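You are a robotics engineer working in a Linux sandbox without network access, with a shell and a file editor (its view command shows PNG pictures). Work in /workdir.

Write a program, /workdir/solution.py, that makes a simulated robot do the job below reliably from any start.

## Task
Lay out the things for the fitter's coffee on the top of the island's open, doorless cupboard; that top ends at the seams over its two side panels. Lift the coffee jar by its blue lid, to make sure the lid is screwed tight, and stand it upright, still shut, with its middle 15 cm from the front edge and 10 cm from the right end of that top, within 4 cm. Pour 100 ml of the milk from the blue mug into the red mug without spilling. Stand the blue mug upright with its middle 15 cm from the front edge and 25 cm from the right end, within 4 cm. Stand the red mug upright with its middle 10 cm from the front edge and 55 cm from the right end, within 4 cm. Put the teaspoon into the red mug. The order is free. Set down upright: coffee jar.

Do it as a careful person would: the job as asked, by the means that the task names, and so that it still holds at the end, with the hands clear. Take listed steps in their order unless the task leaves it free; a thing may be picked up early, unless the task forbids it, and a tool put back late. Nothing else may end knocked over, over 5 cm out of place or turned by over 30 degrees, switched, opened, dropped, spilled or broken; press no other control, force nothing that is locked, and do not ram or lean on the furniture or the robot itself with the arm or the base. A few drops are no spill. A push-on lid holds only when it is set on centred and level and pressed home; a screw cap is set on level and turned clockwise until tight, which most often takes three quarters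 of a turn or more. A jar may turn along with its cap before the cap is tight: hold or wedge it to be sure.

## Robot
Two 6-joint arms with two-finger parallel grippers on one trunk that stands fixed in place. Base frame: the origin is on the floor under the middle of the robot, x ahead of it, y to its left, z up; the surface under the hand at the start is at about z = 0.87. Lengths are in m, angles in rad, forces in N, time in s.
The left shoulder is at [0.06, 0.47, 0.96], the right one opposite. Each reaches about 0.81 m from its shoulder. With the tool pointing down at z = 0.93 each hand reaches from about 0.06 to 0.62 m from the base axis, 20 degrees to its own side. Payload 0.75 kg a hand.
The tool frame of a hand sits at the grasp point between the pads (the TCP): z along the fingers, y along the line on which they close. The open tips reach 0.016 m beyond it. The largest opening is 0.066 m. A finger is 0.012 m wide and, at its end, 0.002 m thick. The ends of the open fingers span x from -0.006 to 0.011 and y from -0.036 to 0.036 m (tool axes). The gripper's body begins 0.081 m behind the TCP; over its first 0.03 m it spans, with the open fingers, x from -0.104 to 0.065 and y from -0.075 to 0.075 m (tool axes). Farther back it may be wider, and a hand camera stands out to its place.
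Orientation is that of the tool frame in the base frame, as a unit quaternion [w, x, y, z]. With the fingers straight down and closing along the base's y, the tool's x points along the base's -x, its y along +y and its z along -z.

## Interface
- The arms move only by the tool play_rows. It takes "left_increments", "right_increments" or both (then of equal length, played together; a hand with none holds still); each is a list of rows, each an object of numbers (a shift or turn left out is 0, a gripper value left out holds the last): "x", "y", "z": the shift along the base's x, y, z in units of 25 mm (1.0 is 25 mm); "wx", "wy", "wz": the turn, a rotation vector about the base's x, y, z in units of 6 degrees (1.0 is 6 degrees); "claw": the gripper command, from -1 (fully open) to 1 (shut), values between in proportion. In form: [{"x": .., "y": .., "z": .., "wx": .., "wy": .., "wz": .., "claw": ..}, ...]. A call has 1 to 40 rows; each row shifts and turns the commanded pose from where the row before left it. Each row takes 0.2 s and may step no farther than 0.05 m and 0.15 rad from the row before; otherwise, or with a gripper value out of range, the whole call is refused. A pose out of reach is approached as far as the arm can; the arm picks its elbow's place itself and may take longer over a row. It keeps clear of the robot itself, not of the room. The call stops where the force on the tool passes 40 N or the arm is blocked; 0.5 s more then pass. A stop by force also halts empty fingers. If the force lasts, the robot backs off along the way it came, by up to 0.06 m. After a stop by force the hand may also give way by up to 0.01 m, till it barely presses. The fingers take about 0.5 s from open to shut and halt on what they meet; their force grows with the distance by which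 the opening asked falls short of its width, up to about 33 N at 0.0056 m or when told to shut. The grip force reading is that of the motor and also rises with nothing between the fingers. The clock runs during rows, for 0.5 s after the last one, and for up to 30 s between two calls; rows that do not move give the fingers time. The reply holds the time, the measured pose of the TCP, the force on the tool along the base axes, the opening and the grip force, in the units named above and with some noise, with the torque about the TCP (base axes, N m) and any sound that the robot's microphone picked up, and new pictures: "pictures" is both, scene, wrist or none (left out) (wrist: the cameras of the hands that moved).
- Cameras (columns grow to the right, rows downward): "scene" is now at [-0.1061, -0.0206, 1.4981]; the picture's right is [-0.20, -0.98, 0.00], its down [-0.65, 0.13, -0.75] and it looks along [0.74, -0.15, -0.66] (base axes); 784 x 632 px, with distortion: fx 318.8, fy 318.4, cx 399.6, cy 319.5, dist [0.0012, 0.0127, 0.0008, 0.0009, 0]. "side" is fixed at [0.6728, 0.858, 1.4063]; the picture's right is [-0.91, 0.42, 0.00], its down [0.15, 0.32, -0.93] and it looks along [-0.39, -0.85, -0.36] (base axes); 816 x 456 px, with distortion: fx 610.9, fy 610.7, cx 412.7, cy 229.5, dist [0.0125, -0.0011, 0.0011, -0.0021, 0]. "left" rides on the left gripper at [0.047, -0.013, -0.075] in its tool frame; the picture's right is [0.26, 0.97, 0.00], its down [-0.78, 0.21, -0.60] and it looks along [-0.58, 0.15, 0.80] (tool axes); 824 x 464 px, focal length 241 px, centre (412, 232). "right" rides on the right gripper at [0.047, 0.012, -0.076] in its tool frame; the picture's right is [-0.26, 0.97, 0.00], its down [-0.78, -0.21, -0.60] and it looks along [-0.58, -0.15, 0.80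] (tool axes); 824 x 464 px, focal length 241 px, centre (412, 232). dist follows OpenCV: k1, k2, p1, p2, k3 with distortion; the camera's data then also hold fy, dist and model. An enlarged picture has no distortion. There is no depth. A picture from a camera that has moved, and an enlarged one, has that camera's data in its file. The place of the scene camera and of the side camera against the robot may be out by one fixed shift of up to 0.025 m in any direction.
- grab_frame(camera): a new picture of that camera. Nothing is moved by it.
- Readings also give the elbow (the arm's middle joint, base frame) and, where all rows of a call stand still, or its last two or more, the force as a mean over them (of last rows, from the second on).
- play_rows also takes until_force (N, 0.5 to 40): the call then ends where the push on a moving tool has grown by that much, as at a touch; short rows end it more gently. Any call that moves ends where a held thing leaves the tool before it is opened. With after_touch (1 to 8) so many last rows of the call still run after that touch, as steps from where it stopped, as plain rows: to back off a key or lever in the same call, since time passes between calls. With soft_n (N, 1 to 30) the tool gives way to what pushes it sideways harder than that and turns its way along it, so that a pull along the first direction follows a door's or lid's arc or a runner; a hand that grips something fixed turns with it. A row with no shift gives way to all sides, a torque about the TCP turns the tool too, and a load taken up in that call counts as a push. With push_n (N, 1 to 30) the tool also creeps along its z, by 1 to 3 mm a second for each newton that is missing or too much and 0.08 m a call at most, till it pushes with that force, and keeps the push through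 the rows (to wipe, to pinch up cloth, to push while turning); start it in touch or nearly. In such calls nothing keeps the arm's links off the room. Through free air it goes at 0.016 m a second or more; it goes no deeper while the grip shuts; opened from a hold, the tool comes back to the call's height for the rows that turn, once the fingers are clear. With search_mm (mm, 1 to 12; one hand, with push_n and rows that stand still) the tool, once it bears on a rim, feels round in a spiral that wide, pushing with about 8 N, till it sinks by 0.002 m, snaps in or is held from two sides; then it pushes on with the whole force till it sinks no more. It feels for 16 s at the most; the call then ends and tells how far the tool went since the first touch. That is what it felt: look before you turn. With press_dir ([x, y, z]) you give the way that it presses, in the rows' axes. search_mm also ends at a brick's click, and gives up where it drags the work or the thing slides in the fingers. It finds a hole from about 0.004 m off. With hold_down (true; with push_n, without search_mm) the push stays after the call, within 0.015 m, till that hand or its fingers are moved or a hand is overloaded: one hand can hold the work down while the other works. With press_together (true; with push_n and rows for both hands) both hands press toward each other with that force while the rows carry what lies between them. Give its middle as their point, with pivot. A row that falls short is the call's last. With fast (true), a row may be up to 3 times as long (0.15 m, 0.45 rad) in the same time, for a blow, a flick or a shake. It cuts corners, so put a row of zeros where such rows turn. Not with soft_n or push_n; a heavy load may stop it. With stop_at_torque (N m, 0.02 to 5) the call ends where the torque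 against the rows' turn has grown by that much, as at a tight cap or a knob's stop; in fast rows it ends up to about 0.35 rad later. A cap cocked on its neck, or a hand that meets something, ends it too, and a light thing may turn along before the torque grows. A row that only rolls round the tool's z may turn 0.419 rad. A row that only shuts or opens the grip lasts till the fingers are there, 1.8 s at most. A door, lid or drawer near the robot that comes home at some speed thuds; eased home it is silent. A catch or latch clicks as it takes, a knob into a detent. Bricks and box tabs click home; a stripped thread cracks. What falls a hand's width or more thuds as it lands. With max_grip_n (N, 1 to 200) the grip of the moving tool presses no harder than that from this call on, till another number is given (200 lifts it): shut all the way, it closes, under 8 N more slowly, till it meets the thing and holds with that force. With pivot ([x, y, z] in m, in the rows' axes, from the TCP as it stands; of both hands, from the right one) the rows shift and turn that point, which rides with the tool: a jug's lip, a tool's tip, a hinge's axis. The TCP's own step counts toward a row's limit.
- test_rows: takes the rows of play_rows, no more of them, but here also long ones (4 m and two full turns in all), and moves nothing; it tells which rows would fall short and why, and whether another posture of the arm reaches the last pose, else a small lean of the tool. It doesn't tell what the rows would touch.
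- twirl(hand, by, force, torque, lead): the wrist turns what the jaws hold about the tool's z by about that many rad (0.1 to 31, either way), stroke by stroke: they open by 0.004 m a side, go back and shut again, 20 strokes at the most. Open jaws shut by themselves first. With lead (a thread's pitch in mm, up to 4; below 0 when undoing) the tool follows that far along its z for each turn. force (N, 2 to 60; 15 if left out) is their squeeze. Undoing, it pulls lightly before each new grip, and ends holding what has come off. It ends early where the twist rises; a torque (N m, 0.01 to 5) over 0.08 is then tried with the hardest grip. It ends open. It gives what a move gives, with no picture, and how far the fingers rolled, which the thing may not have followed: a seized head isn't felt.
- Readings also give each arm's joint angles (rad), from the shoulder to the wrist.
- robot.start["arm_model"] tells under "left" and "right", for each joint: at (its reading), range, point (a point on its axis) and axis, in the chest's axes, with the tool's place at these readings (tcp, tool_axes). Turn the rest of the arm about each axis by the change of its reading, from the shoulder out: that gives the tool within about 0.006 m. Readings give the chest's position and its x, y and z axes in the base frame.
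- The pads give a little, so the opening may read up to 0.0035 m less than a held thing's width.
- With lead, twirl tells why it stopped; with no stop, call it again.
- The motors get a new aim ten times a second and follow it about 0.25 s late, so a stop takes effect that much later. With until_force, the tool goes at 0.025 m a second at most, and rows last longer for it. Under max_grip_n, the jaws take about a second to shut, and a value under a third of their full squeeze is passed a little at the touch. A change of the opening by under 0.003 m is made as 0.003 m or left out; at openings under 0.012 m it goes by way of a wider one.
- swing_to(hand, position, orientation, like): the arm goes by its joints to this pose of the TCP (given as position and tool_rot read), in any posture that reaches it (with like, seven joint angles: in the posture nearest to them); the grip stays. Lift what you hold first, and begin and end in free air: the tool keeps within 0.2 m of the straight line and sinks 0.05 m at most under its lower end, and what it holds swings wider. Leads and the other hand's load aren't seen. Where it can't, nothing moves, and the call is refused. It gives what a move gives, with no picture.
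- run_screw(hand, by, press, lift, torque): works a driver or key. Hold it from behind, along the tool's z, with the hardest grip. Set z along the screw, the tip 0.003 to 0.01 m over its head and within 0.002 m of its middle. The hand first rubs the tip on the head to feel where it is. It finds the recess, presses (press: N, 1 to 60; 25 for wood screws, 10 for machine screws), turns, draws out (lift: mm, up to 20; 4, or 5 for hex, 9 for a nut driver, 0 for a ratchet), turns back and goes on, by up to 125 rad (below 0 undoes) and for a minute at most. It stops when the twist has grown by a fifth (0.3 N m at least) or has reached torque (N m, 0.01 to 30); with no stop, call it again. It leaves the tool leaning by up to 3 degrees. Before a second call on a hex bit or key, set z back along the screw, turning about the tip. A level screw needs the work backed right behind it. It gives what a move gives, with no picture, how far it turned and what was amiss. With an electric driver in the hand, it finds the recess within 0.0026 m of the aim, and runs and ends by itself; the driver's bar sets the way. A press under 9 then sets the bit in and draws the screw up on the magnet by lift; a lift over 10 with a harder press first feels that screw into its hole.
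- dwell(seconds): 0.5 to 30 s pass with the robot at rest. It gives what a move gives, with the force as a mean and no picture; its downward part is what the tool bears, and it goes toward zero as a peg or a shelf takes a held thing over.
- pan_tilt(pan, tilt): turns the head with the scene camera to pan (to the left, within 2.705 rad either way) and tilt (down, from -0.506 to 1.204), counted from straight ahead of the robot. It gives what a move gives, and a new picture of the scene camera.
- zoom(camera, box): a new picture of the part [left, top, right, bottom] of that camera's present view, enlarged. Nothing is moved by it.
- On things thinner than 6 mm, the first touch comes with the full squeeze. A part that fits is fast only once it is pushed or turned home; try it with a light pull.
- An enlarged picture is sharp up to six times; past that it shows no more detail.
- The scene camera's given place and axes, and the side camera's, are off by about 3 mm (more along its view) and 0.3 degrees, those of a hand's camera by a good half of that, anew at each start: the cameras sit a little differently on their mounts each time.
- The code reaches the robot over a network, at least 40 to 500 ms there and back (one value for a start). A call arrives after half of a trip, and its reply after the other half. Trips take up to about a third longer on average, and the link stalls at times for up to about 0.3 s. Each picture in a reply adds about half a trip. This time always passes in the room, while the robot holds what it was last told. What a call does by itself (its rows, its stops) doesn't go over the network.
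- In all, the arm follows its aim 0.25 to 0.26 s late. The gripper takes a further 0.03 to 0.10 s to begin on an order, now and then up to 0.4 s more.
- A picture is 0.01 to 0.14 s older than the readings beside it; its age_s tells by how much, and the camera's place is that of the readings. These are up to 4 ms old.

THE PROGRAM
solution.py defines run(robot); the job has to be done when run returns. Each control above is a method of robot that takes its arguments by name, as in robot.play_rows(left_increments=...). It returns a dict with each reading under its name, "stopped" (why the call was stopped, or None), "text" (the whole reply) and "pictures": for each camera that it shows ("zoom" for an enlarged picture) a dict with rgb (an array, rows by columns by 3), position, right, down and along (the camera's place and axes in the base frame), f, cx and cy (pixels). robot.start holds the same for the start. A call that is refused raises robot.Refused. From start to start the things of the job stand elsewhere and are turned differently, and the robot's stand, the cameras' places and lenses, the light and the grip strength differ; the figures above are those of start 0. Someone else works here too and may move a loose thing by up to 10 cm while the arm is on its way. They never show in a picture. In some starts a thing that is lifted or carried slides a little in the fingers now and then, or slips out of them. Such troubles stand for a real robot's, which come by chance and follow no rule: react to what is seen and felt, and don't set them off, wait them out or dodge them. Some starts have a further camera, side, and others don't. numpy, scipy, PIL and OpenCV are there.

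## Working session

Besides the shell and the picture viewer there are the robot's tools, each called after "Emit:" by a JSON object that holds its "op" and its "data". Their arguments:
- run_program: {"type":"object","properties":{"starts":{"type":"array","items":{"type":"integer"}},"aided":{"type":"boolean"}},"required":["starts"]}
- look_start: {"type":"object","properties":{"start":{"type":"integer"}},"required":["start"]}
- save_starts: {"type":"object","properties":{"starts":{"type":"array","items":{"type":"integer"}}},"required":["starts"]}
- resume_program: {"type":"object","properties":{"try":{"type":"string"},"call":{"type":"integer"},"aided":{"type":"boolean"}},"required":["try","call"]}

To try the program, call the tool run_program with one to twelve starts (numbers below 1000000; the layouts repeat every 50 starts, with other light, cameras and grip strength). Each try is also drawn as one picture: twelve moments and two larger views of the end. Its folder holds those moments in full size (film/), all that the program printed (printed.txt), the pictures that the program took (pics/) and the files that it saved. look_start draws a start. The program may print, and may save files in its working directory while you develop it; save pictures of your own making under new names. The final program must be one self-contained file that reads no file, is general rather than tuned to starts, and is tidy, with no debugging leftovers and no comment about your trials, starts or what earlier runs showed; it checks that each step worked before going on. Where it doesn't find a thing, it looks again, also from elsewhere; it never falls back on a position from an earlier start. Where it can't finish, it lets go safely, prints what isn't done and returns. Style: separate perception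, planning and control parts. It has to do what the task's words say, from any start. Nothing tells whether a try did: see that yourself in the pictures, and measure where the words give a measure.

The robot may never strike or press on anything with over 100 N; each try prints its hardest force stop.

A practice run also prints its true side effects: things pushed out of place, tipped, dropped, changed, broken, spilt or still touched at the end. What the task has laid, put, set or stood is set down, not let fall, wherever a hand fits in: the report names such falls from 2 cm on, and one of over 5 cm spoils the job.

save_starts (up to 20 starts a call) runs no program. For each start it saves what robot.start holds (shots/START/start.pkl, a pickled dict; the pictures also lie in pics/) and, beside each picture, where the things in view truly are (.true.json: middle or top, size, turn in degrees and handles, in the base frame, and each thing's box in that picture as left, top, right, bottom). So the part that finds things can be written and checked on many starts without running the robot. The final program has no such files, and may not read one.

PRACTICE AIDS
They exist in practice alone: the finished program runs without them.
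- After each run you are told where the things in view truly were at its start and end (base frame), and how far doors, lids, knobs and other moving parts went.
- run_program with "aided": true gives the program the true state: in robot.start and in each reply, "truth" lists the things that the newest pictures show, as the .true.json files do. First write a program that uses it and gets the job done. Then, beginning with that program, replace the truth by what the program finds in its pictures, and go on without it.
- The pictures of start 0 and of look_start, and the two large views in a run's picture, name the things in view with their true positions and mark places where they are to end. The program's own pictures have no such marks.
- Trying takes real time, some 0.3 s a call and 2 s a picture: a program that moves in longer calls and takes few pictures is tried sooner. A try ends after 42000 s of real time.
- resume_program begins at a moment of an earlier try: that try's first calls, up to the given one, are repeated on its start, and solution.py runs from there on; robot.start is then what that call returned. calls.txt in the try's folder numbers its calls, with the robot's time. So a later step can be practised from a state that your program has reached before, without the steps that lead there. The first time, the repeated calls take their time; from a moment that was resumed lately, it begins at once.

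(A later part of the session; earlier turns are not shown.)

```bash
cd /workdir; sed -n 1,300p dev/src/c_plan.py
```

```text
# ======================================================================================
# Planning
# ======================================================================================

UPPER_ARM, FOREARM, HAND = np.array([0.06, 0, 0.3]), 0.3, 0.2
LONGEST_STRETCH = 0.592  # from shoulder to wrist; a straight arm jams
TOOL_AT_REST = np.array([[0, 0, 1], [0, 1, 0], [-1, 0, 0.0]])
DOWN = np.diag([-1.0, 1, -1])
FINGERTIP = np.array([0.0032, 0, 0.016])
# Joints: turn, shoulder, elbow, roll, pitch, twist. The least pitch keeps the wrist bent.
JOINT_LOW = np.array([-2.0, -1.7, 0.0, -2.6, 0.28, -2.98])
JOINT_HIGH = np.array([2.0, 1.2, 2.95, 2.6, 2.15, 2.98])
OPENING = {JAR: 0.066, BLUE: 0.033, RED: 0.033, SPOON: 0.033}
LIFT = 0.02
PINCH_DEPTH = 0.04  # of the fingertips under a mug's rim; the milk stands lower


@dataclass(frozen=True)
class Margins:
    stretch: float  # the farthest that the wrist may be from the shoulder
    gap: float      # the least room round the hand and what it holds
    joint: float


ROOMY, TIGHT = Margins(0.580, 0.014, 0.08), Margins(0.589, 0.006, 0.0)


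class Limb:
    """An arm's kinematics, and how its readings differ from what the scene camera sees."""

    def __init__(self, side):
        self.side = side
        self.shoulder = np.array([0.06, 0.47 if side == "left" else -0.47, 0.96])
        self.rest = pose(self.shoulder * (1, 1.08, 1) + (0.21, 0, 0.20), DOWN)
        self.offset, self.slant = np.zeros(3), np.eye(3)
        self.usual_offset, self.sighted = np.zeros(3), False  # with the hand empty; whether that was seen
        self.failures = []  # the names and grips with which it has had trouble

    def as_read(self, true):
        return pose(place(true) + self.offset, self.slant @ axes_of(true))

    def as_true(self, read):
        return pose(place(read) - self.offset, self.slant.T @ axes_of(read))

    def learn(self, read, true):
        self.offset, self.slant = place(read) - place(true), axes_of(read) @ axes_of(true).T

    def distance(self, points):
        return norm((points + self.offset - self.shoulder)[..., :2])

    def forward(self, q):
        """The elbow's place and the tool's pose, as read."""
        q = np.moveaxis(q, -1, 0)
        upper = about(Z, q[0]) @ about(Y, q[1])
        fore = upper @ about(Y, q[2] - np.pi / 2)
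        hand = fore @ about(X, q[3]) @ about(Y, q[4]) @ about(X, q[5])
        elbow = self.shoulder + upper @ UPPER_ARM
        return elbow, pose(elbow + FOREARM * fore[..., 0] + HAND * hand[..., 0], hand @ TOOL_AT_REST)

    def inverse(self, read):
        """The joint angles, and the wrist's distance from the shoulder."""
        wrist = place(read) - HAND * read[..., :3, 2] - self.shoulder
        upper, crank, stretch = norm(UPPER_ARM), np.arctan2(UPPER_ARM[0], UPPER_ARM[2]), norm(wrist)
        bend = np.arccos(np.clip((stretch ** 2 - upper ** 2 - FOREARM ** 2) / (2 * upper * FOREARM), -1, 1))
        turn = np.arctan2(wrist[..., 1], wrist[..., 0])
        shoulder = (np.arctan2(norm(wrist[..., :2]), wrist[..., 2]) - crank
                    - np.arctan2(FOREARM * np.sin(bend), upper + FOREARM * np.cos(bend)))
        fore = about(Z, turn) @ about(Y, shoulder + bend + crank - np.pi / 2)
        m = np.swapaxes(fore, -1, -2) @ axes_of(read) @ TOOL_AT_REST.T
        return np.stack([turn, shoulder, bend + crank, np.arctan2(m[..., 1, 0], -m[..., 2, 0]),
                         np.arccos(np.clip(m[..., 0, 0], -1, 1)),
                         np.arctan2(m[..., 0, 1], m[..., 0, 2])], -1), stretch

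    def joints(self, tools):
        return self.inverse(self.as_read(tools))[0]

    def drawn_into_reach(self, tools):
        read = self.as_read(tools)
        wrist = place(read) - HAND * read[..., :3, 2] - self.shoulder
        return shifted(tools, unit(wrist) * np.minimum(LONGEST_STRETCH - norm(wrist), 0)[..., None])

    def strain(self, tools, margins):
        """0 for an easy pose, more near the arm's limits, infinite beyond them."""
        q, stretch = self.inverse(self.as_read(tools))
        room = np.minimum(q - JOINT_LOW, JOINT_HIGH - q).min(-1)
        cost = np.maximum(stretch - 0.555, 0) / 0.03 + np.maximum(0.25 - room, 0) / 0.25
        return np.where((stretch <= margins.stretch) & (room >= margins.joint), cost, np.inf)

    def leaned_into_reach(self, tool):
        outward = place(tool) - self.shoulder
        leaned = turned(tool, about(unit(np.cross(outward, Z)), deg(np.arange(0, 46, 2.0))), place(tool))
        return leaned[np.argmin(10 * np.minimum(self.strain(leaned, ROOMY), 9) + 2.0 * np.arange(len(leaned)))]

    def overlooking(self, point, back, height):
        """The tool above a point and short of it, with its camera turned toward it."""
        outward = unit((point - self.shoulder) * (1, 1, 0))
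        axes = about(Z, np.arctan2(outward[1], outward[0])) @ DOWN
        return self.leaned_into_reach(pose(point + height * Z - back * outward, axes))

    def joint_path(self, start, end):
        first, last = self.joints(start), self.joints(end)
        count = int(max(abs(last - first).max() / 0.1, norm(place(end) - place(start)) / 0.02)) + 1
        return self.as_true(self.forward(np.linspace(first, last, count + 1)[1:])[1])


# ---- Room ----------------------------------------------------------------------------
# Whatever moves is a set of balls (x, y, z, radius), whatever stands a set of posts.

def balls(points, radius):
    points = np.reshape(points, (-1, 3))
    return np.c_[points, np.full(len(points), radius)]


def finger_balls(opening):
    return np.array([[x, side * (opening / 2 + out), z, radius] for side in (-1, 1) for x, out, z, radius in (
        (0.003, 0.001, 0.010, 0.006), (0, 0.008, -0.015, 0.016), (0, 0.012, -0.04, 0.021), (0, 0.012, -0.065, 0.024))])


def thing_balls(name):
    if name == SPOON:
        return np.array([[x, 0, 0.007, radius] for x, radius, _ in KINDS[SPOON].posts])
    around = deg(np.arange(0, 360, 22.5))
    rings = [circle(0.036, h, around) for h in (0.004, 0.05, 0.091)] + [circle(0.018, 0.004, around[::2])]
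    return np.vstack([balls(rings[:3], 0.004), balls(rings[3], 0.004)] + [balls(HANDLE, 0.007)] * (name in MUGS))


HAND_BALLS = np.vstack([balls(grid((-0.092, -0.045, 0.005, 0.053), (-0.063, -0.02, 0.02, 0.063), -0.093), 0.012),
                        balls(grid((-0.084, 0.045), (-0.03, 0.03), -0.135), 0.02),
                        [[0.047, 0, -0.08, 0.026], [0, 0, -0.15, 0.055], [0, 0, -HAND, 0.055]]])


def placed_balls(poses, local):
    centres = carried(poses, local[:, :3])
    return np.concatenate([centres, np.broadcast_to(local[:, 3:], centres.shape[:-1] + (1,))], -1)


def gap_to_things(spheres, things):
    gap = np.full(spheres.shape[:-2], 1.0)
    for name, p in things.items():
        for x, radius, height in KINDS[name].posts:
            beside = norm(spheres[..., :2] - carried(p, x * X)[:2]) - radius
            above = spheres[..., 2] - TABLE - height
            outside = np.hypot(np.maximum(beside, 0), np.maximum(above, 0))
            gap = np.minimum(gap, (outside + np.minimum(np.maximum(beside, above), 0) - spheres[..., 3]).min(-1))
    return gap


def gap_to_clutter(spheres, world):
    """The fitter's tools lie behind the top and on the worktop to its left."""
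    x, y, z = np.moveaxis(world.on_top(spheres[..., :3]), -1, 0)
    behind = np.maximum(TOP_DEPTH + 0.035 - x, z - 0.06)
    to_the_left = np.maximum(np.maximum(0.2 - x, TOP_WIDTH + 0.09 - y), z - 0.09)
    return (np.minimum(behind, to_the_left) - spheres[..., 3]).min(-1)


@dataclass
class Hand:
    """A hand that holds the named thing, is about to take it or has just let go of it, or is free."""
    limb: Limb
    name: str = None
    grip: np.ndarray = None  # the tool's pose in the thing's frame
    holding: bool = False

    def thing_at(self, tools):
        return tools @ np.linalg.inv(self.grip)

    def parts(self, tools):
        """The balls of the arm and the hand's body, and those of the fingers and their load."""
        elbow = self.limb.forward(self.limb.joints(tools))[0] - self.limb.offset
        wrist = place(tools) - HAND * tools[..., :3, 2]
        forearm = np.stack([wrist + share * (elbow - wrist) for share in (0.2, 0.4, 0.6, 0.8)], -2)
        forearm = np.concatenate([forearm, np.full(forearm.shape[:-1] + (1,), 0.045)], -1)
        opening = 0.01 if self.holding and self.name != JAR else OPENING.get(self.name, 0.066)
        front = [placed_balls(tools, finger_balls(opening))]
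        if self.holding:
            front.append(placed_balls(self.thing_at(tools), thing_balls(self.name)))
        return np.concatenate([placed_balls(tools, HAND_BALLS), forearm], -2), np.concatenate(front, -2)

    def gap(self, tools, world):
        body, front = self.parts(tools)
        others = world.without(self.name).things
        return np.min([gap_to_things(body, others if self.holding else world.things),
                       gap_to_things(front, others), (body[..., 2] - body[..., 3] - TABLE).min(-1),
                       gap_to_clutter(body, world), gap_to_clutter(front, world)], 0)

    def room_along(self, path, world, margins):
        """The gaps along a path that is in reach and clear, else None; it may keep the gap that it starts with."""
        if not np.isfinite(self.limb.strain(path[1:], margins)).all():
            return None
        if abs(np.diff(self.limb.joints(path), axis=0)).max() > 0.6:
            return None
        gaps = self.gap(path, world)
        return gaps if gaps.min() >= min(margins.gap, gaps[0] - 0.001) else None

    def can_follow(self, path, world, margins):
        return self.room_along(path, world, margins) is not None

    def sweeps(self, path):
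        return np.concatenate(self.parts(path), -2).reshape(-1, 4)


def travel_path(limb, start, end, rise, drop):
    """Straight up from the start, across by the joints, and straight down to the end."""
    high_start, high_end = (limb.leaned_into_reach(shifted(p, by * Z)) if by else p
                            for p, by in ((start, rise), (end, drop)))
    return np.concatenate([start[None], line(start, high_start), limb.joint_path(high_start, high_end),
                           line(high_end, end)])


def low_tilt(hand, path):
    """How far a held mug is tilted while it is near the top; infinite if a load tips or sinks on the way."""
    if not hand.holding:
        return 0.0
    things = hand.thing_at(path)
    lowest = carried(things, thing_balls(hand.name)[:, :3])[..., 2].min(1)
    tilts = tilt_of(things) * (hand.name != SPOON)
    if tilts.max() > max(deg(30), tilts[[0, -1]].max() + deg(3)) or lowest.min() < lowest[[0, -1]].min() - 0.005:
        return np.inf
    return np.max(tilts * (lowest < TABLE + 0.065))


def plan_travel(hand, start, end, world, margins):
    """The lowest way that is level and gives things a wide berth, else the one that comes nearest to that."""
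    best, least, berth = None, np.inf, 0.022 if hand.holding and hand.name != SPOON else 0.04
    for rise, drop in sorted(itertools.product((0, 0.03, 0.06, 0.1, 0.14), repeat=2), key=sum):
        path = travel_path(hand.limb, start, end, rise, drop)
        lack = 0.04 * low_tilt(hand, path)
        gaps = hand.room_along(path, world, margins) if lack < least else None
        if gaps is not None:
            wanted = np.minimum(*(gaps[k] + 0.25 * norm(place(path) - place(path[k])) for k in (0, -1)))
            lack = max(lack, (np.minimum(wanted, berth) - gaps).max())
            if lack < least - 0.003:
                best, least = path, lack
            if least < 0.005:
                break
    return best


# ---- Grips ---------------------------------------------------------------------------

def tool_with_tips_at(point, closing, lean):
    """The tool closing along that level direction, leaned about it from straight down."""
    along = about(closing, lean) @ -Z
    axes = np.c_[np.cross(closing, along), closing, along]
    return pose(point - axes @ FINGERTIP, axes)


@functools.lru_cache(None)
def grips_of(name, for_pouring):
    """Tool poses in the thing's frame, and what each costs."""
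    grips = []
    if name == JAR:
        for azimuth, lean in itertools.product(range(0, 360, 15), (9, 20, 32)):
            tips = (LID_FOOT + 0.006) * Z + 0.003 * np.sin(deg(lean)) * about(Z, deg(azimuth)) @ X
            grips.append((tool_with_tips_at(tips, about(Z, deg(azimuth)) @ Y, -deg(lean)), (lean / 25) ** 2))
    elif name == SPOON:
        for lean in range(-45, 46, 15):
            grips.append((tool_with_tips_at(SPOON_PINCH - 0.005 * Z, Y, deg(lean)), (lean / 30) ** 2))
    else:
        # The fingers pinch the wall, well away from the handle; so is the lip across from them.
        azimuths = range(60, 121, 15) if for_pouring else range(60, 181, 15)
        leans = (0, -10, 10) if for_pouring else (0, -10, 10, -20, 20, -28, 28, -35, 35)
        for azimuth, sense, side, lean in itertools.product(azimuths, (1, -1), (1, -1), leans):
            outward = about(Z, deg(sense * azimuth)) @ X
            depth = PINCH_DEPTH - 0.0003 * abs(lean)
            along = about(side * outward, deg(lean)) @ -Z
            tips = (MUG_RADIUS - MUG_WALL / 2 - 0.0004) * outward + MUG_HEIGHT * Z + depth * along * (0.6, 0.6, 1)
            grips.append((tool_with_tips_at(tips, side * outward, deg(lean)),
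                          abs(lean) / 12 + 0.3 * (azimuth > 120) + 0.3 * (azimuth < 75)))
    return np.array([g for g, _ in grips]), np.array([c for _, c in grips])


def backed_off(name, tools, more=0.0):
    """Where the fingers are just clear of the thing, or that much farther off."""
    if name == JAR:
        return shifted(tools, (0.035 + more) * Z)
    return shifted(tools, -((0.04 if name == SPOON else PINCH_DEPTH + 0.013) + more) * tools[..., :3, 2])


def hover_pose(hand, tool):
    """Where the hand's camera has a good view of the thing."""
    return hand.limb.leaned_into_reach(backed_off(hand.name, tool, 0.05 if hand.name == SPOON else 0.033))


def stop_cost(hand, tools, world, margins):
    """What it costs to take or leave a thing with the tool at these poses."""
    stages = (tools, backed_off(hand.name, tools), shifted(tools, LIFT * Z))
    cost = np.max([hand.limb.strain(stage, margins) for stage in stages], 0)
    able = np.isfinite(cost)
    if able.any():
        gap = np.min([replace(hand, holding=False).gap(stage[able], world) for stage in stages[:2]], 0)
        cost[able] += np.where(gap < margins.gap, np.inf, np.maximum(0.035 - gap, 0) / 0.02)
    return cost


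def picks(limb, name, world, for_pouring):
    """The ways to take a thing, cheapest first."""
    grips, costs = grips_of(name, for_pouring)
    costs = costs + stop_cost(Hand(limb, name), world.things[name] @ grips, world, ROOMY)
    for failed, grip in limb.failures:
```

```bash
cd /workdir; sed -n 301,600p dev/src/c_plan.py
```

```text
        costs += 1.5 * (failed == name) * (norm(turn_between(grips, grip)) < deg(14 if name == SPOON else 35))
    if name == RED and STANDING in world.things:
        pinches = place(np.linalg.inv(world.things[STANDING]) @ world.things[RED] @ grips)
        costs[abs(np.arctan2(pinches[:, 1], pinches[:, 0])) < deg(75)] = np.inf
    return [(costs[i], Hand(limb, name, grips[i], True)) for i in np.argsort(costs) if np.isfinite(costs[i])]


def plan_approach(hand, world, margins):
    """From rest to the hovering pose, if the way on to the thing is clear too."""
    tool = world.things[hand.name] @ hand.grip
    hover = hover_pose(hand, tool)
    if not replace(hand, holding=False).can_follow(line(hover, backed_off(hand.name, tool), 0.01), world, TIGHT):
        return None
    return plan_travel(Hand(hand.limb), hand.limb.as_true(hand.limb.rest), hover, world, margins)


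# ---- Errands: what a hand is to do with the thing that it has taken ---------------------
# options(hand, start, world, margins) gives ways to end with their costs; path(...) the way to one.

@dataclass
class Put:
    """Set the thing down at one of these poses."""
    ends: np.ndarray
    costs: np.ndarray

    def suits(self, limb, world):
        return np.any(limb.distance(place(self.ends)) < 0.70)

    def options(self, hand, start, world, margins):
        near = hand.limb.distance(place(self.ends)) < 0.72
        ends, costs = self.ends[near], self.costs[near]
        costs = costs + hand.limb.strain(backed_off(hand.name, ends @ hand.grip), margins)
        costs += 0.25 * abs(hand.limb.joints(ends @ hand.grip)[:, 5] - hand.limb.joints(start)[5])
        best = np.argsort(costs)[:150]
        best = best[np.isfinite(costs[best])]
        if not len(best):
            return []
        return zip(costs[best] + stop_cost(hand, ends[best] @ hand.grip, world.without(hand.name), margins), ends[best])

    @staticmethod
    def path(hand, start, end, world, margins):
        """Low over the top and round the other things, or down from a height."""
        thing, last = hand.thing_at(start), shifted(end, LIFT * Z)
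        if place(thing)[2] > TABLE + 0.05:
            return plan_travel(hand, start, last @ hand.grip, world, margins)
        change = hand.limb.joints(last @ hand.grip) - hand.limb.joints(start)
        turn = change[0] - change[5] + wrap(heading(end) - heading(thing) - change[0] + change[5])
        lean = Rotation.from_matrix(swing(Z, thing[:3, 2])).as_rotvec()
        vias = carried(world.top, grid(np.arange(0.02, 0.26, 0.045), np.arange(0.05, 0.64, 0.07), LIFT).reshape(-1, 3))
        detours = norm(vias - place(thing)) + norm(vias - place(last))
        routes = [(place(thing) + place(last)) / 2] + list(vias[np.argsort(detours)[:24]])
        for via, raised in itertools.product(routes, (0, 0.016)):
            corners = np.array([place(thing), via * (1, 1, 0) + place(last) * Z, place(last)]) + raised * Z
            reached = np.r_[0, np.cumsum(norm(np.diff(corners, axis=0)) + 1e-6)]
            share = np.linspace(0, 1, int(max(reached[-1] / 0.014, abs(turn) / 0.11)) + 3)
            points = np.transpose([np.interp(share * reached[-1], reached, c) for c in corners.T])
            axes = spin(np.outer(1 - share, lean)) @ about(Z, heading(thing) + share * turn)
            things = np.concatenate([pose(points, axes), last[None]])
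            path = np.concatenate([start[None], things @ hand.grip])
            if hand.can_follow(path, world, margins):
                return path
        return None

    @staticmethod
    def finish(hand, end, world):
        return (end @ hand.grip)[None]


def pour_poses(hand, red, direction, tilts):
    """Tool poses that tip the held mug that way, its lip just past the middle of the red one."""
    inset, toward = 0.046, about(Z, direction) @ X
    across = -unit(hand.grip[:3, 1] * np.sign(hand.grip[:3, 1] @ (place(hand.grip) * (1, 1, 0))) * (1, 1, 0))
    axes = about(np.cross(Z, toward), tilts) @ about(Z, direction - np.arctan2(across[1], across[0]))
    lips = (place(red) + (inset - MUG_RADIUS) * toward
            + np.multiply.outer(MUG_HEIGHT + 0.012 + inset / np.tan(tilts), Z))
    return pose(lips - axes @ (MUG_RADIUS * across + MUG_HEIGHT * Z), axes) @ hand.grip


@dataclass
class Pour:
    """Tip the held mug over the red one; an end is the direction of the tipping."""
    ready_tilt: float

    @staticmethod
    def suits(limb, world):
        return limb.side == "left"

    def options(self, hand, start, world, margins):
        for direction in deg(np.arange(20, 111, 10.0)):
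            tools = self.finish(hand, direction, world)
            if replace(hand, holding=True).can_follow(tools, world.without(RED), margins):
                cost = hand.limb.strain(tools, margins).max() + abs(direction - deg(70)) / deg(25)
                yield cost + 0.25 * abs(hand.limb.joints(tools[0])[5] - hand.limb.joints(start)[5]), direction

    def waiting_pose(self, hand, direction, world):
        return shifted(pour_poses(hand, world.things[RED], direction, self.ready_tilt), 0.015 * Z)

    def path(self, hand, start, direction, world, margins):
        return plan_travel(hand, start, self.waiting_pose(hand, direction, world), world, margins)

    def finish(self, hand, direction, world):
        return pour_poses(hand, world.things[RED], direction, np.linspace(self.ready_tilt, deg(82), 12))


DIP_HEIGHTS = (0.13, 0.004)


def dip_pose(red, azimuth, slope, height):
    """The spoon, bowl down, with its tip that high over the mug's floor and its handle toward that azimuth."""
    axes = about(Z, azimuth + np.pi) @ about(Y, slope)
    aside = min(0.02, 0.05 / np.tan(slope)) * np.interp(height, (0, MUG_HEIGHT), (1, 0.3))
    tip = place(red) + (MUG_FLOOR + height) * Z - aside * about(Z, azimuth) @ X
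    return pose(tip - axes @ (0.07, 0, 0.008), axes)


@dataclass
class Dip:
    """Stand the held spoon in the red mug; an end is an azimuth of its handle and its slope."""

    @staticmethod
    def suits(limb, world):
        return limb.distance(place(world.things[RED])) < 0.78

    def options(self, hand, start, world, margins):
        red = world.things[RED]
        ends = list(itertools.product(deg(np.arange(0, 360, 15.0)), deg([60, 67, 74, 81])))
        tools = np.array([[dip_pose(red, *end, h) @ hand.grip for h in DIP_HEIGHTS] for end in ends])
        costs = hand.limb.strain(tools, margins).max(1) + abs(np.array(ends)[:, 1] - deg(74)) / deg(15)
        costs += 0.25 * abs(hand.limb.joints(tools[:, 0]) - hand.limb.joints(start))[:, 3:].sum(1)
        gaps = replace(hand, holding=False).gap(tools[:, 1], world.without(SPOON))
        return zip(np.where(gaps > margins.gap - 0.004, costs + np.maximum(0.03 - gaps, 0) / 0.02, np.inf), ends)

    @staticmethod
    def looking_pose(hand, end, world):
        """Over the mug and so far aside that the hand's camera sees it between the fingers."""
        aside = 0.03 if hand.limb.side == "right" else -0.03
        return dip_pose(world.things[RED], *end, DIP_HEIGHTS[0]) @ hand.grip @ pose(aside * Y)

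    def path(self, hand, start, end, world, margins):
        return plan_travel(hand, start, self.looking_pose(hand, end, world), world, margins)

    @staticmethod
    def finish(hand, end, world):
        return np.array([dip_pose(world.things[RED], *end, h) for h in np.linspace(*DIP_HEIGHTS, 18)]) @ hand.grip


@dataclass
class Plan:
    hand: Hand
    errand: object
    end: object
    carry: np.ndarray
    approach: np.ndarray = None


def plan_errand(starts, errand, world, margins):
    """The cheapest clear way to do the errand; starts are costs, hands and the tool's poses."""
    options = [(cost + more, hand, start, end) for cost, hand, start in starts
               for more, end in errand.options(hand, start, world, margins) if np.isfinite(more)]
    failures = {}
    for _, hand, start, end in sorted(options, key=lambda option: option[0]):
        if failures.get(id(hand), 0) >= (4 if len(starts) > 1 else 40) or sum(failures.values()) >= 40:
            continue
        path = errand.path(hand, start, end, world, margins)
        if path is not None:
            return Plan(hand, errand, end, path)
        failures[id(hand)] = failures.get(id(hand), 0) + 1
    return None


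def plan_take(limbs, name, errand, world):
    """Take a thing and do the errand with it."""
    starts = [(cost, hand, shifted(world.things[name], LIFT * Z) @ hand.grip)
              for limb in limbs if errand.suits(limb, world)
              for cost, hand in picks(limb, name, world, isinstance(errand, Pour))[:30]]
    for _ in range(4):
        plan = plan_errand(starts, errand, world, ROOMY)
        if plan is None:
            break
        plan.approach = plan_approach(plan.hand, world, ROOMY)
        if plan.approach is not None:
            return plan
        starts = [start for start in starts if start[1] is not plan.hand]
    return None


def room_needed(plan, world):
    """The balls that a plan sweeps."""
    hand = plan.hand
    grasp = world.things[hand.name] @ hand.grip
    carry = plan.carry[:1] if hand.name == SPOON else plan.carry  # the spoon can go over the rest
    swept = np.vstack([replace(hand, holding=False).sweeps(np.array([plan.approach[-1], grasp])),
                       hand.sweeps(carry), hand.sweeps(plan.errand.finish(hand, plan.end, world))])
    return swept[swept[:, 2] - swept[:, 3] < TABLE + LID_TOP]


# ---- Where to put things ---------------------------------------------------------------

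def put_among(name, ends, costs, world, keep_clear=None):
    """A Put with those ends at which the thing stands on the top, clear of the others."""
    spheres = placed_balls(ends, thing_balls(name))
    gap = np.minimum(gap_to_things(spheres, world.without(name).things), gap_to_clutter(spheres, world))
    for x, radius, height in KINDS[name].posts:
        feet = carried(ends, [x * X])[:, 0]
        if keep_clear is not None:
            low = keep_clear[keep_clear[:, 2] - keep_clear[:, 3] < TABLE + height + ROOMY.gap]
            low = np.unique(np.round(low[:, [0, 1, 3]] / 0.005), axis=0) * 0.005
            for size in np.unique(low[:, 2]):
                distance = spatial.cKDTree(low[low[:, 2] == size, :2]).query(feet[:, :2])[0]
                gap = np.minimum(gap, distance - size - radius - 0.006)
        if name == SPOON or x == 0:
            edge = np.minimum(world.on_top(feet), (TOP_DEPTH, TOP_WIDTH, 1) - world.on_top(feet))[:, :2].min(1)
            gap = np.minimum(gap, edge - radius + 0.004)
    free = gap > ROOMY.gap + 0.002
    return Put(ends[free], (costs + np.maximum(0.035 - gap, 0) / 0.02)[free])


def put_at_goal(name, world):
    around = deg(np.arange(0, 360, 45.0))
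    offsets = np.vstack([np.zeros(3), circle(0.006, 0, around), circle(0.012, 0, around)])
    yaws = deg(np.arange(0, 360, 15.0))
    ends = pose((world.goal(name) + offsets)[:, None], about(Z, yaws)) @ pose(-middle_of(name))
    # The red mug's handle is least in the way when it points left and a little to the front.
    costs = norm(offsets)[:, None] / 0.005 + (name == RED) * 0.5 * (1 - np.cos(yaws - deg(120)))
    return put_among(name, ends.reshape(-1, 4, 4), costs.ravel(), world)


def put_anywhere(name, world, near, taker, within=np.inf, keep_clear=None):
    """Any free spot: one close by, clear of the goals and in easy reach of the limb that takes it next."""
    spots = carried(world.top, grid(np.arange(0.055, 0.23, 0.017), np.arange(0.05, 0.61, 0.02)).reshape(-1, 3))
    spots = spots[taker.distance(spots) < within]
    costs = norm((spots - near)[:, :2]) / 0.15 + np.maximum(taker.distance(spots) - 0.51, 0) / 0.025
    for other in GOALS:
        costs += 1.5 * (other != name) * (norm(spots - world.goal(other)) < 0.10)
    ends = pose(spots[:, None], about(Z, deg(np.arange(0, 360, 20.0))))
    # The spoon is easiest to take and to hang with its bowl away from the shoulder.
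    outward = (ends[..., :2, 0] * unit((spots - taker.shoulder)[:, None, :2])).sum(-1)
    costs = costs[:, None] + (name == SPOON) * 2 * (1 - outward)
    return put_among(name, ends.reshape(-1, 4, 4), costs.ravel(), world, keep_clear)


def plan_step(limbs, name, errand_in, world, fixed=()):
    """The errand if it can be done now, else the first of a few moves after which it can."""
    def direct(w):
        return plan_take(limbs, name, errand_in(w), w)

    def hand_over(w, taker):
        return plan_take(limbs, name, put_anywhere(name, w, place(w.things[name]), taker, within=0.62), w)

    def helpful_moves(w):
        others = sorted(w.without(name, STANDING, *fixed).things, key=lambda n: n in GOALS and w.miss(n) < 0.03)
        takers = sorted(limbs, key=lambda limb: limb.distance(w.goal(name if name in GOALS and not fixed else RED)))
        moves = [direct] + [lambda v, taker=taker: hand_over(v, taker) for taker in takers[:1 + (name == SPOON)]]
        for count in range(len(others) + 1):
            for move, blockers in itertools.product(moves, itertools.combinations(others, count)):
                wanted = (blockers or move is not direct) and move(w.without(*blockers))
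                if wanted:
                    yield plan_making_room(limbs, blockers, room_needed(wanted, w), w) if blockers else wanted

    plan, tried, queue = direct(world), 0, [(None, world)]
    while plan is None and queue and tried < 30:
        first, before = queue.pop(0)
        for move in itertools.islice(filter(None, helpful_moves(before)), 3):
            after = World(before.top, {**before.without(move.hand.name).things, move.hand.name: move.end})
            if direct(after):
                return first or move
            queue.append((first or move, after))
            tried += 1
    return plan


def plan_making_room(limbs, blockers, room, world):
    for name in blockers:
        if gap_to_things(room, {name: world.things[name]}) < ROOMY.gap + 0.002:
            at = place(world.things[name])
            nearest = min(limbs, key=lambda limb: limb.distance(at))
            plan = plan_take(limbs, name, put_anywhere(name, world, at, nearest, keep_clear=room), world)
            if plan:
                return plan
    return None
```

```bash
cd /workdir; cat dev/src/d_arm.py; cat dev/src/z_debug.py
```

```text
# ======================================================================================
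# Control
# ======================================================================================

SHIFT_UNIT, TURN_UNIT = 0.025, deg(6)
GRIP_WIDTHS = {JAR: (0.059, 0.0655), BLUE: (0.0015, 0.016), RED: (0.0015, 0.016), SPOON: (0.0015, 0.012)}
JOINT_STIFFNESS = np.array([43, 265, 227, 78, 37, 10.4])


class Arm:
    """Moves one arm, allowing for its soft joints and their friction, and works its camera."""

    def __init__(self, robot, side):
        self.robot, self.side, self.limb = robot, side, Limb(side)
        self.hand = Hand(self.limb)
        self.note(robot.start)
        self.command = self.q - np.mean(self.slack(self.q), 0)
        view = View(robot.start["pictures"][side])
        self.mount = find_mount(view, np.linalg.inv(self.read) @ view.camera)

    def note(self, reply):
        w, x, y, z = reply[self.side + "_tool_rot"]
        self.read = pose(reply[self.side + "_position"], Rotation.from_quat([x, y, z, w]).as_matrix())
        self.q = self.limb.inverse(self.read)[0]
        self.width, self.force = reply[self.side + "_grip_width"], reply[self.side + "_force"]

    @property
    def tool(self):
        return self.limb.as_true(self.read)

    @property
    def load(self):
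        return self.hand.thing_at(self.tool)

    def grips(self):
        """Whether the fingers stand as wide as the thing that they should hold."""
        least, most = GRIP_WIDTHS[self.hand.name]
        return least < self.width < most

    def slack(self, q):
        """The least and the most by which each joint comes to rest beyond its command."""
        tools = self.limb.forward(np.vstack([q, q + 1e-4 * np.eye(6)]))[1]
        weight = 9.8 * KINDS[self.hand.name].mass if self.hand.holding else 0
        sag = weight * (tools[0, 2, 3] - tools[1:, 2, 3]) / 1e-4 / JOINT_STIFFNESS
        reach = norm((place(tools[0]) - HAND * tools[0, :3, 2] - self.limb.shoulder)[:2])
        return (np.array([-3, -1, -3, -3, -3, -3]) * 1e-3 + np.minimum(1.6 * sag, 0.3 * sag),
                np.array([3, 80 * reach, 16, 3, 3, 3]) * 1e-3 + np.maximum(1.6 * sag, 0.3 * sag))

    def play(self, rows):
        for first in range(0, len(rows), 40):
            try:
                reply = self.robot.play_rows(**{self.side + "_increments": rows[first:first + 40]})
            except self.robot.Refused as refusal:
                reply = {**self.robot.dwell(seconds=0.5), "stopped": refusal}
            self.note(reply)
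            if reply["stopped"]:
                self.command = self.q - np.mean(self.slack(self.q), 0)
                if self.hand.holding and not self.grips():
                    raise Slip(f"the {self.hand.name} slipped out of the fingers")
                raise Halt(f"the {self.side} arm stopped: {reply['stopped']}")

    def send(self, commands, opening=None):
        """Play joint commands, the first of which is the present one."""
        corners, rows = self.limb.forward(np.array(commands))[1], []
        for start, end in zip(corners, corners[1:]):
            stages = np.concatenate([start[None], line(start, end, 0.048, 0.145)])
            steps = np.c_[np.diff(place(stages), axis=0) / SHIFT_UNIT, turn_between(stages[:-1], stages[1:]) / TURN_UNIT]
            rows += [dict(zip(("x", "y", "z", "wx", "wy", "wz"), map(float, step))) for step in steps]
        if opening is not None:
            rows[0]["claw"] = 1 - opening / 0.033
        self.command = commands[-1]
        self.play(rows)

    def follow(self, path, opening=None):
        """Each joint's command leads by its slack on the side toward which it moves."""
        low, high = self.slack(self.q)
        beyond = np.clip(self.q - self.command, low, high)
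        commands, share, passed = [self.q - beyond], (beyond - low) / (high - low), self.q
        for q in self.limb.joints(self.limb.drawn_into_reach(path)):
            moves = abs(q - passed) > 0.001
            share, passed = np.where(moves, q < passed, share), np.where(moves, q, passed)
            low, high = self.slack(q)
            commands.append(q - low - share * (high - low))
        self.send(commands, opening)

    def move(self, target, step=0.01, within=None, opening=None):
        """Go straight to a pose, and make up for what is missed till the tool is that near along its axes."""
        self.follow(line(self.tool, target, step, 0.08), opening)
        for _ in range(0 if within is None else 4):
            before = place(self.tool)
            if norm((before - place(target)) @ axes_of(target) / within) < 1:
                break
            self.follow(target[None])
            if norm(place(self.tool) - place(target)) > 0.007 and norm(place(self.tool) - before) < 0.002:
                raise Trouble(f"the {self.side} hand is held up")

    def touch_down(self, expected):
        """Lower the tool till it stays behind its command, and ease the push; it should touch that far down."""
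        start, height, way = self.limb.forward(self.command)[1], place(self.read)[2], 0.0
        for stage in (max(expected, 0) + 0.001,) + (0.003,) * 12:
            stages = line(shifted(start, -way * Z), shifted(start, -(way + stage) * Z), 0.003)
            self.send([self.command, *self.limb.inverse(stages)[0]])
            way += stage
            gone = height - place(self.read)[2]
            if way - gone > (0.002 if self.force[2] > 25 else 0.005):
                break
        else:
            raise Trouble("nothing was felt under the hand")
        for push in (0.002, 0, -0.002, -0.004):
            self.send([self.command, self.limb.inverse(shifted(start, -(gone + push) * Z))[0]])
            if self.force[2] < 15:
                break

    def relax(self):
        """Take the push off the tool, so that it doesn't jump when the fingers move."""
        self.send([self.command, self.q - np.mean(self.slack(self.q), 0)])

    def set_fingers(self, opening):
        self.play([{"claw": 1 - opening / 0.033}, {}, {}])

    def look(self, points):
        """An enlarged picture from the hand's camera of these points."""
        whole = View(self.robot.start["pictures"][self.side])
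        whole.camera = self.tool @ self.mount
        view = View(self.robot.zoom(camera=self.side, box=whole.box(points))["pictures"]["zoom"])
        view.camera = whole.camera
        finger = FINGER + (self.width / 2 - 0.0331) * Y
        for side in (1, -1):
            view.hide(carried(self.tool, finger * (1, side, 1)), 0.001 * view.scale(place(self.tool)))
        return view

    def hide_in(self, view):
        """Mark what the arm and its load cover in a picture from the head."""
        elbow = self.limb.forward(self.q)[0] - self.limb.offset
        wrist = place(self.tool) - HAND * self.tool[:3, 2]
        for *centre, radius in np.vstack([replace(self.hand, holding=False).sweeps(self.tool[None]),
                                          balls(np.linspace(elbow, self.limb.shoulder, 6), 0.055),
                                          balls(np.linspace(elbow, (elbow + wrist) / 2, 4), 0.062)]):
            if (centre - place(view.camera)) @ view.camera[:3, 2] > 0.05:
                pixel = tuple(int(v) for v in view.project(centre))
                cv2.circle(view.hidden, pixel, int((radius + 0.008) * view.scale(centre)), 1, -1)
        if self.hand.holding:
            view.hide(around(self.hand.name, self.load, 0.01))

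    def correct(self, seen, known):
        """What the hand found at the first pose truly is at the second."""
        self.limb.learn(self.read, known @ np.linalg.inv(seen) @ self.tool)


class Head:
    """Works the scene camera."""

    def __init__(self, robot):
        self.robot, self.too_high, self.whole = robot, 0.0, None

    def aim(self, pan, tilt):
        self.whole = self.view_of(self.robot.pan_tilt(pan=pan, tilt=tilt)["pictures"]["scene"])

    def look(self, points):
        return self.view_of(self.robot.zoom(camera="scene", box=self.whole.box(points))["pictures"]["zoom"])

    def view_of(self, picture):
        view = View(picture)
        view.camera = shifted(view.camera, -self.too_high * Z)
        return view




# ================= DEBUG (dev builds only) =================
import time as _time, pickle as _pickle, os as _os
np.set_printoptions(precision=1, suppress=True, linewidth=200)
_LOG = open('log.txt', 'w'); _S = dict(truth={}, clock=0, n=0, pic=0, rec=[], looks=[]); _CFG = dict(replay=None, record=False)
def log(*a):
    print(f"[{_S['n']} t{_S['clock']:.0f}]", *a, file=_LOG, flush=True)
def _truth(name):
    return _S['truth'].get(name)
class _Proxy:
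    def __init__(s, r):
        s._r = r; s.start = r.start; s.Refused = r.Refused; s._old = []
        if _CFG['replay']:
            path, n = _CFG['replay']; old = _pickle.load(open(path + '/replies.pkl', 'rb')); s.start = old[0]; s._old = old[1:n + 1]
        s._see(s.start)
    def _see(s, rep):
        _S['rec'].append(rep); _S['clock'] = rep.get('clock', _S['clock']); _S['last_reply'] = rep
        if rep.get('stopped'): log('STOPPED', str(rep['stopped'])[:80], [np.round(rep[k + '_position'], 3).tolist() for k in ('left', 'right')])
        for k in ('left', 'right'):
            if k + '_force' in rep and norm(np.array(rep[k + '_force'])) > 34 and _S.get('F' + k) != round(rep[k + '_position'][2], 3): _S['F' + k] = round(rep[k + '_position'][2], 3); log('   force', k, np.round(rep[k + '_force']), 'elbow', rep[k + '_joint angles'][3])
        t = rep.get('text', ''); W = ('thud', 'heard', 'sound', 'click', 'crack', 'short')
        if any(w in t for w in W): log('SOUND', [l[:200] for l in t.split('\n') if any(w in l for w in W)])
        if rep.get('truth'):
            T = rep['truth'] if isinstance(rep['truth'], list) else rep['truth']['things']; _S['mugs'] = [t for t in T if t['name'] == 'mug']
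            for t in T: _S['truth'][t['name']] = t
    def __getattr__(s, k):
        f = getattr(s._r, k)
        def call(**kw):
            rep = s._old.pop(0) if s._old else f(**kw); _S['n'] += 1; s._see(rep); return rep
        return call
def _wrap(cls, name, after=None, before=None):
    f = getattr(cls, name)
    def g(self, *a, **k):
        b = before(self, *a, **k) if before else None
        r = f(self, *a, **k)
        if after: after(self, r, b, *a, **k)
        return r
    setattr(cls, name, g)
def _keep(tag, view, **more):
    if len(_S['looks']) < 30 and not (tag == 'level' and len(_S['looks']) > 14): _S['looks'].append(dict(tag=tag, n=_S['n'], rgb=view.rgb.astype(np.uint8), camera=view.camera, focal=view.focal, centre=view.centre, hidden=np.packbits(view.hidden > 0), **more))
def _mm(v): return np.round(np.asarray(v) * 1e3, 1)
def _w(job): return ' '.join(f"{n.split()[0]}{np.round(job.world.on_top(place(p))[:2]*1e3).astype(int)}{np.degrees(heading(p)):.0f}" for n, p in job.world.things.items())
def _tr(name):
    if name in MUGS: return [(t['centre'], t['yaw'], t['tilt']) for t in _S.get('mugs', [])]
    t = _truth(name); return t and (t['centre'], t['yaw'], t['tilt'])
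_fit0 = fit_round; _fs0 = find_spoon; _bf0 = best_fit; _sv0 = standing_spoon_votes
def fit_round(view, kind, *a, **k):
    r = _fit0(view, kind, *a, **k); _S['fit'] = r[1]; _S['last'] = (view, kind, r[0]); return r
def best_fit(view, *a, **k):
    r = _bf0(view, *a, **k); _S['fit'] = r[1]; _S['last'] = (view, None, r[0]); return r
def find_spoon(view, *a, **k):
    r = _fs0(view, *a, **k); _S['fit'] = r[1]; _S['last'] = (view, None, r[0]); return r
def _lv(f):
    def g(view, p):
        r = f(view, p); log(f' level {r[0]*1e3:.1f} plain {r[1]:.2f} ml {mug_holds(r[0]):.0f}'); _keep('level', view, p=p); return r
    return g
milk_level_from_afar = _lv(milk_level_from_afar); milk_level_from_above = _lv(milk_level_from_above)
def standing_spoon_votes(view, p):
    r = _sv0(view, p); log(f' standing {5*np.argmax(r)} {r.max():.2f}'); _keep('standing', view, p=p, truth=_truth(SPOON)); return r
_fh0 = find_held_spoon; _fheld0 = fit_held
def fit_held(view, *a):
    r = _fheld0(view, *a); _S['fit'] = r[1]; _S['last'] = (view, None, r[0]); return r
def find_held_spoon(before, view, poses):
    r = _fh0(before, view, poses); e = poses[11 * 6 + 2]; t = _truth(SPOON)
    log(f' HELD fit {r[1]:.2f} swing', np.degrees(turn_between(e, r[0])) @ axes_of(e), f'tilt {np.degrees(tilt_of(r[0])):.0f} true', t and t['tilt']); _keep('held0', before); _keep('held', view, p=r[0], e=e); return r
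def _slant(arm): return np.degrees(Rotation.from_matrix(arm.limb.slant).as_rotvec())
_wrap(Job, 'survey', lambda j, r, b: log('survey', _w(j)))
_wrap(Job, 'gauge', lambda j, r, b: log('GAUGE all', j.all_milk, 'blue', j.in_blue, 'red', j.in_red))
_wrap(Job, 'glance', lambda j, r, b: r and log('MOVED', _w(j)))
_wrap(Job, 'find_the_top', lambda j, r, b: log('top', _mm(place(j.world.top)), np.degrees(heading(j.world.top)), 'dz', _mm(j.head.too_high)))
_wrap(Job, 'carry_out', before=lambda j, p: log('PLAN', p.hand.limb.side, p.hand.name, type(p.errand).__name__, 'lean', round(np.degrees(np.arccos(-p.hand.grip[2, 2]))), 'az', round(np.degrees(np.arctan2(p.hand.grip[1, 3], p.hand.grip[0, 3]))), 'end', _mm(j.world.on_top(place(p.end))[:2]) if isinstance(p.errand, Put) else np.degrees(p.end)))
def _sight(j, r, b, arm, n, w):
    log(f" sight {n.split()[0]} {_S['fit']:.2f} off", _mm(arm.limb.offset), 'slant', _slant(arm), f"head {np.degrees(heading(j.world.things[n])):.0f}")
    if n == JAR: log('   lid in tool', _mm(carried(np.linalg.inv(r[0].camera @ np.linalg.inv(arm.mount)) @ r[1], 0.153 * Z)))
_wrap(Job, 'sight', _sight)
def _hold(j, r, b, arm):
    a, c = np.linalg.inv(b), np.linalg.inv(arm.hand.grip); h = head_of(arm.hand.name)
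    log(f" hold {_S['fit']:.2f} w {arm.width*1e3:.1f} moved", _mm(carried(c, h) - carried(a, h)), np.degrees(turn_between(a, c)))
_wrap(Job, 'check_hold', _hold, lambda j, arm: arm.hand.grip)
_wrap(Job, 'locate_load', lambda j, r, b, arm, *a: log(f" locate {r} {_S['fit']:.2f} off", _mm(arm.limb.offset), 'slant', _slant(arm), f'tilt {np.degrees(tilt_of(arm.load)):.1f}'))
_wrap(Arm, 'touch_down', lambda a, r, b, e: log(f" touch exp {e*1e3:.1f} went {(b[0]-place(a.read)[2])*1e3:.1f} calls {_S['n']-b[1]}"), lambda a, e: (place(a.read)[2], _S['n']))
_wrap(Arm, 'follow', before=lambda arm, path, *a: arm.hand.holding and len(path) > 6 and place(arm.hand.thing_at(path))[:, 2].max() > TABLE + 0.05 and log('  path z', (place(arm.hand.thing_at(path))[::3, 2] * 1e3 - 870).astype(int), 'tilt', np.degrees(tilt_of(arm.hand.thing_at(path)))[::3].astype(int)))
def _pour_before(j, arm, *a): _S['pouring'] = j
def _follow(arm, r, b, path, *a):
    j = _S.get('pouring')
    if j and arm.hand.holding and len(path) > 7 and np.allclose(path[-1], path[-5]) and tilt_of(arm.load) > deg(50):
        e = arm.load; v = j.head.look(np.vstack([around(BLUE, e, 0.02), around(RED, j.world.things[RED], 0.02)])); p, q = _fit0(v, KINDS[BLUE], e, 0.06, 0.01)
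        log(f" FULL want {np.degrees(tilt_of(arm.hand.thing_at(path[-1]))):.1f} read {np.degrees(tilt_of(e)):.1f} seen {np.degrees(tilt_of(p)):.1f} q {q:.2f} d", _mm(place(p) - place(e)), [t[2] for t in _tr(BLUE)]); _S['pouring'] = None
_wrap(Job, 'pour', before=_pour_before); _wrap(Arm, 'follow', _follow)
_wrap(Arm, 'set_fingers', lambda a, r, b, o: o == 0 and log(f" shut w {a.width*1e3:.1f} shift", _mm(place(a.read) - b)), lambda a, o: place(a.read).copy())
def _rec(j):
    if j.world and 'last' in _S: _keep('trouble', _S['last'][0], p=_S['last'][2]); log('RECOVER', [(a.hand.name, a.hand.holding, a.width) for a in j.arms.values()], f"fit {_S.get('fit',0):.2f}")
_wrap(Job, 'make_safe', before=_rec)
_move0 = Arm.move
def _move(arm, target, *a, **k):
    _S['misses'] = []; _S['target'] = target
    try: _move0(arm, target, *a, **k)
    finally:
        m = _S.pop('misses')
        if max([norm(v) for v in m] + [0]) > 6 or len(m) > 3: log('  move', arm.side, *m)
Arm.move = _move
_wrap(Arm, 'follow', lambda arm, r, b, *a: 'misses' in _S and _S['misses'].append(_mm(place(arm.tool) - place(_S['target']))))
_ov0 = Job.overview
def _ov(j):
    v = _ov0(j); _S['overview'] = v; return v
Job.overview = _ov
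_wrap(Job, 'glance', lambda j, r, b: r and _keep('glance', _S['overview'], things=dict(j.world.things), top=j.world.top))
_print0 = print
def print(*a, **k):
    _print0(*a, **k)
    if 'file' not in k: log('PRINT', *a)
_run0 = run
def run(robot):
    try: _run0(_Proxy(robot))
    finally:
        _pickle.dump(_S['looks'], open('looks.pkl', 'wb'))
        if _CFG['record']: _pickle.dump(_S['rec'], open('replies.pkl', 'wb'))
```

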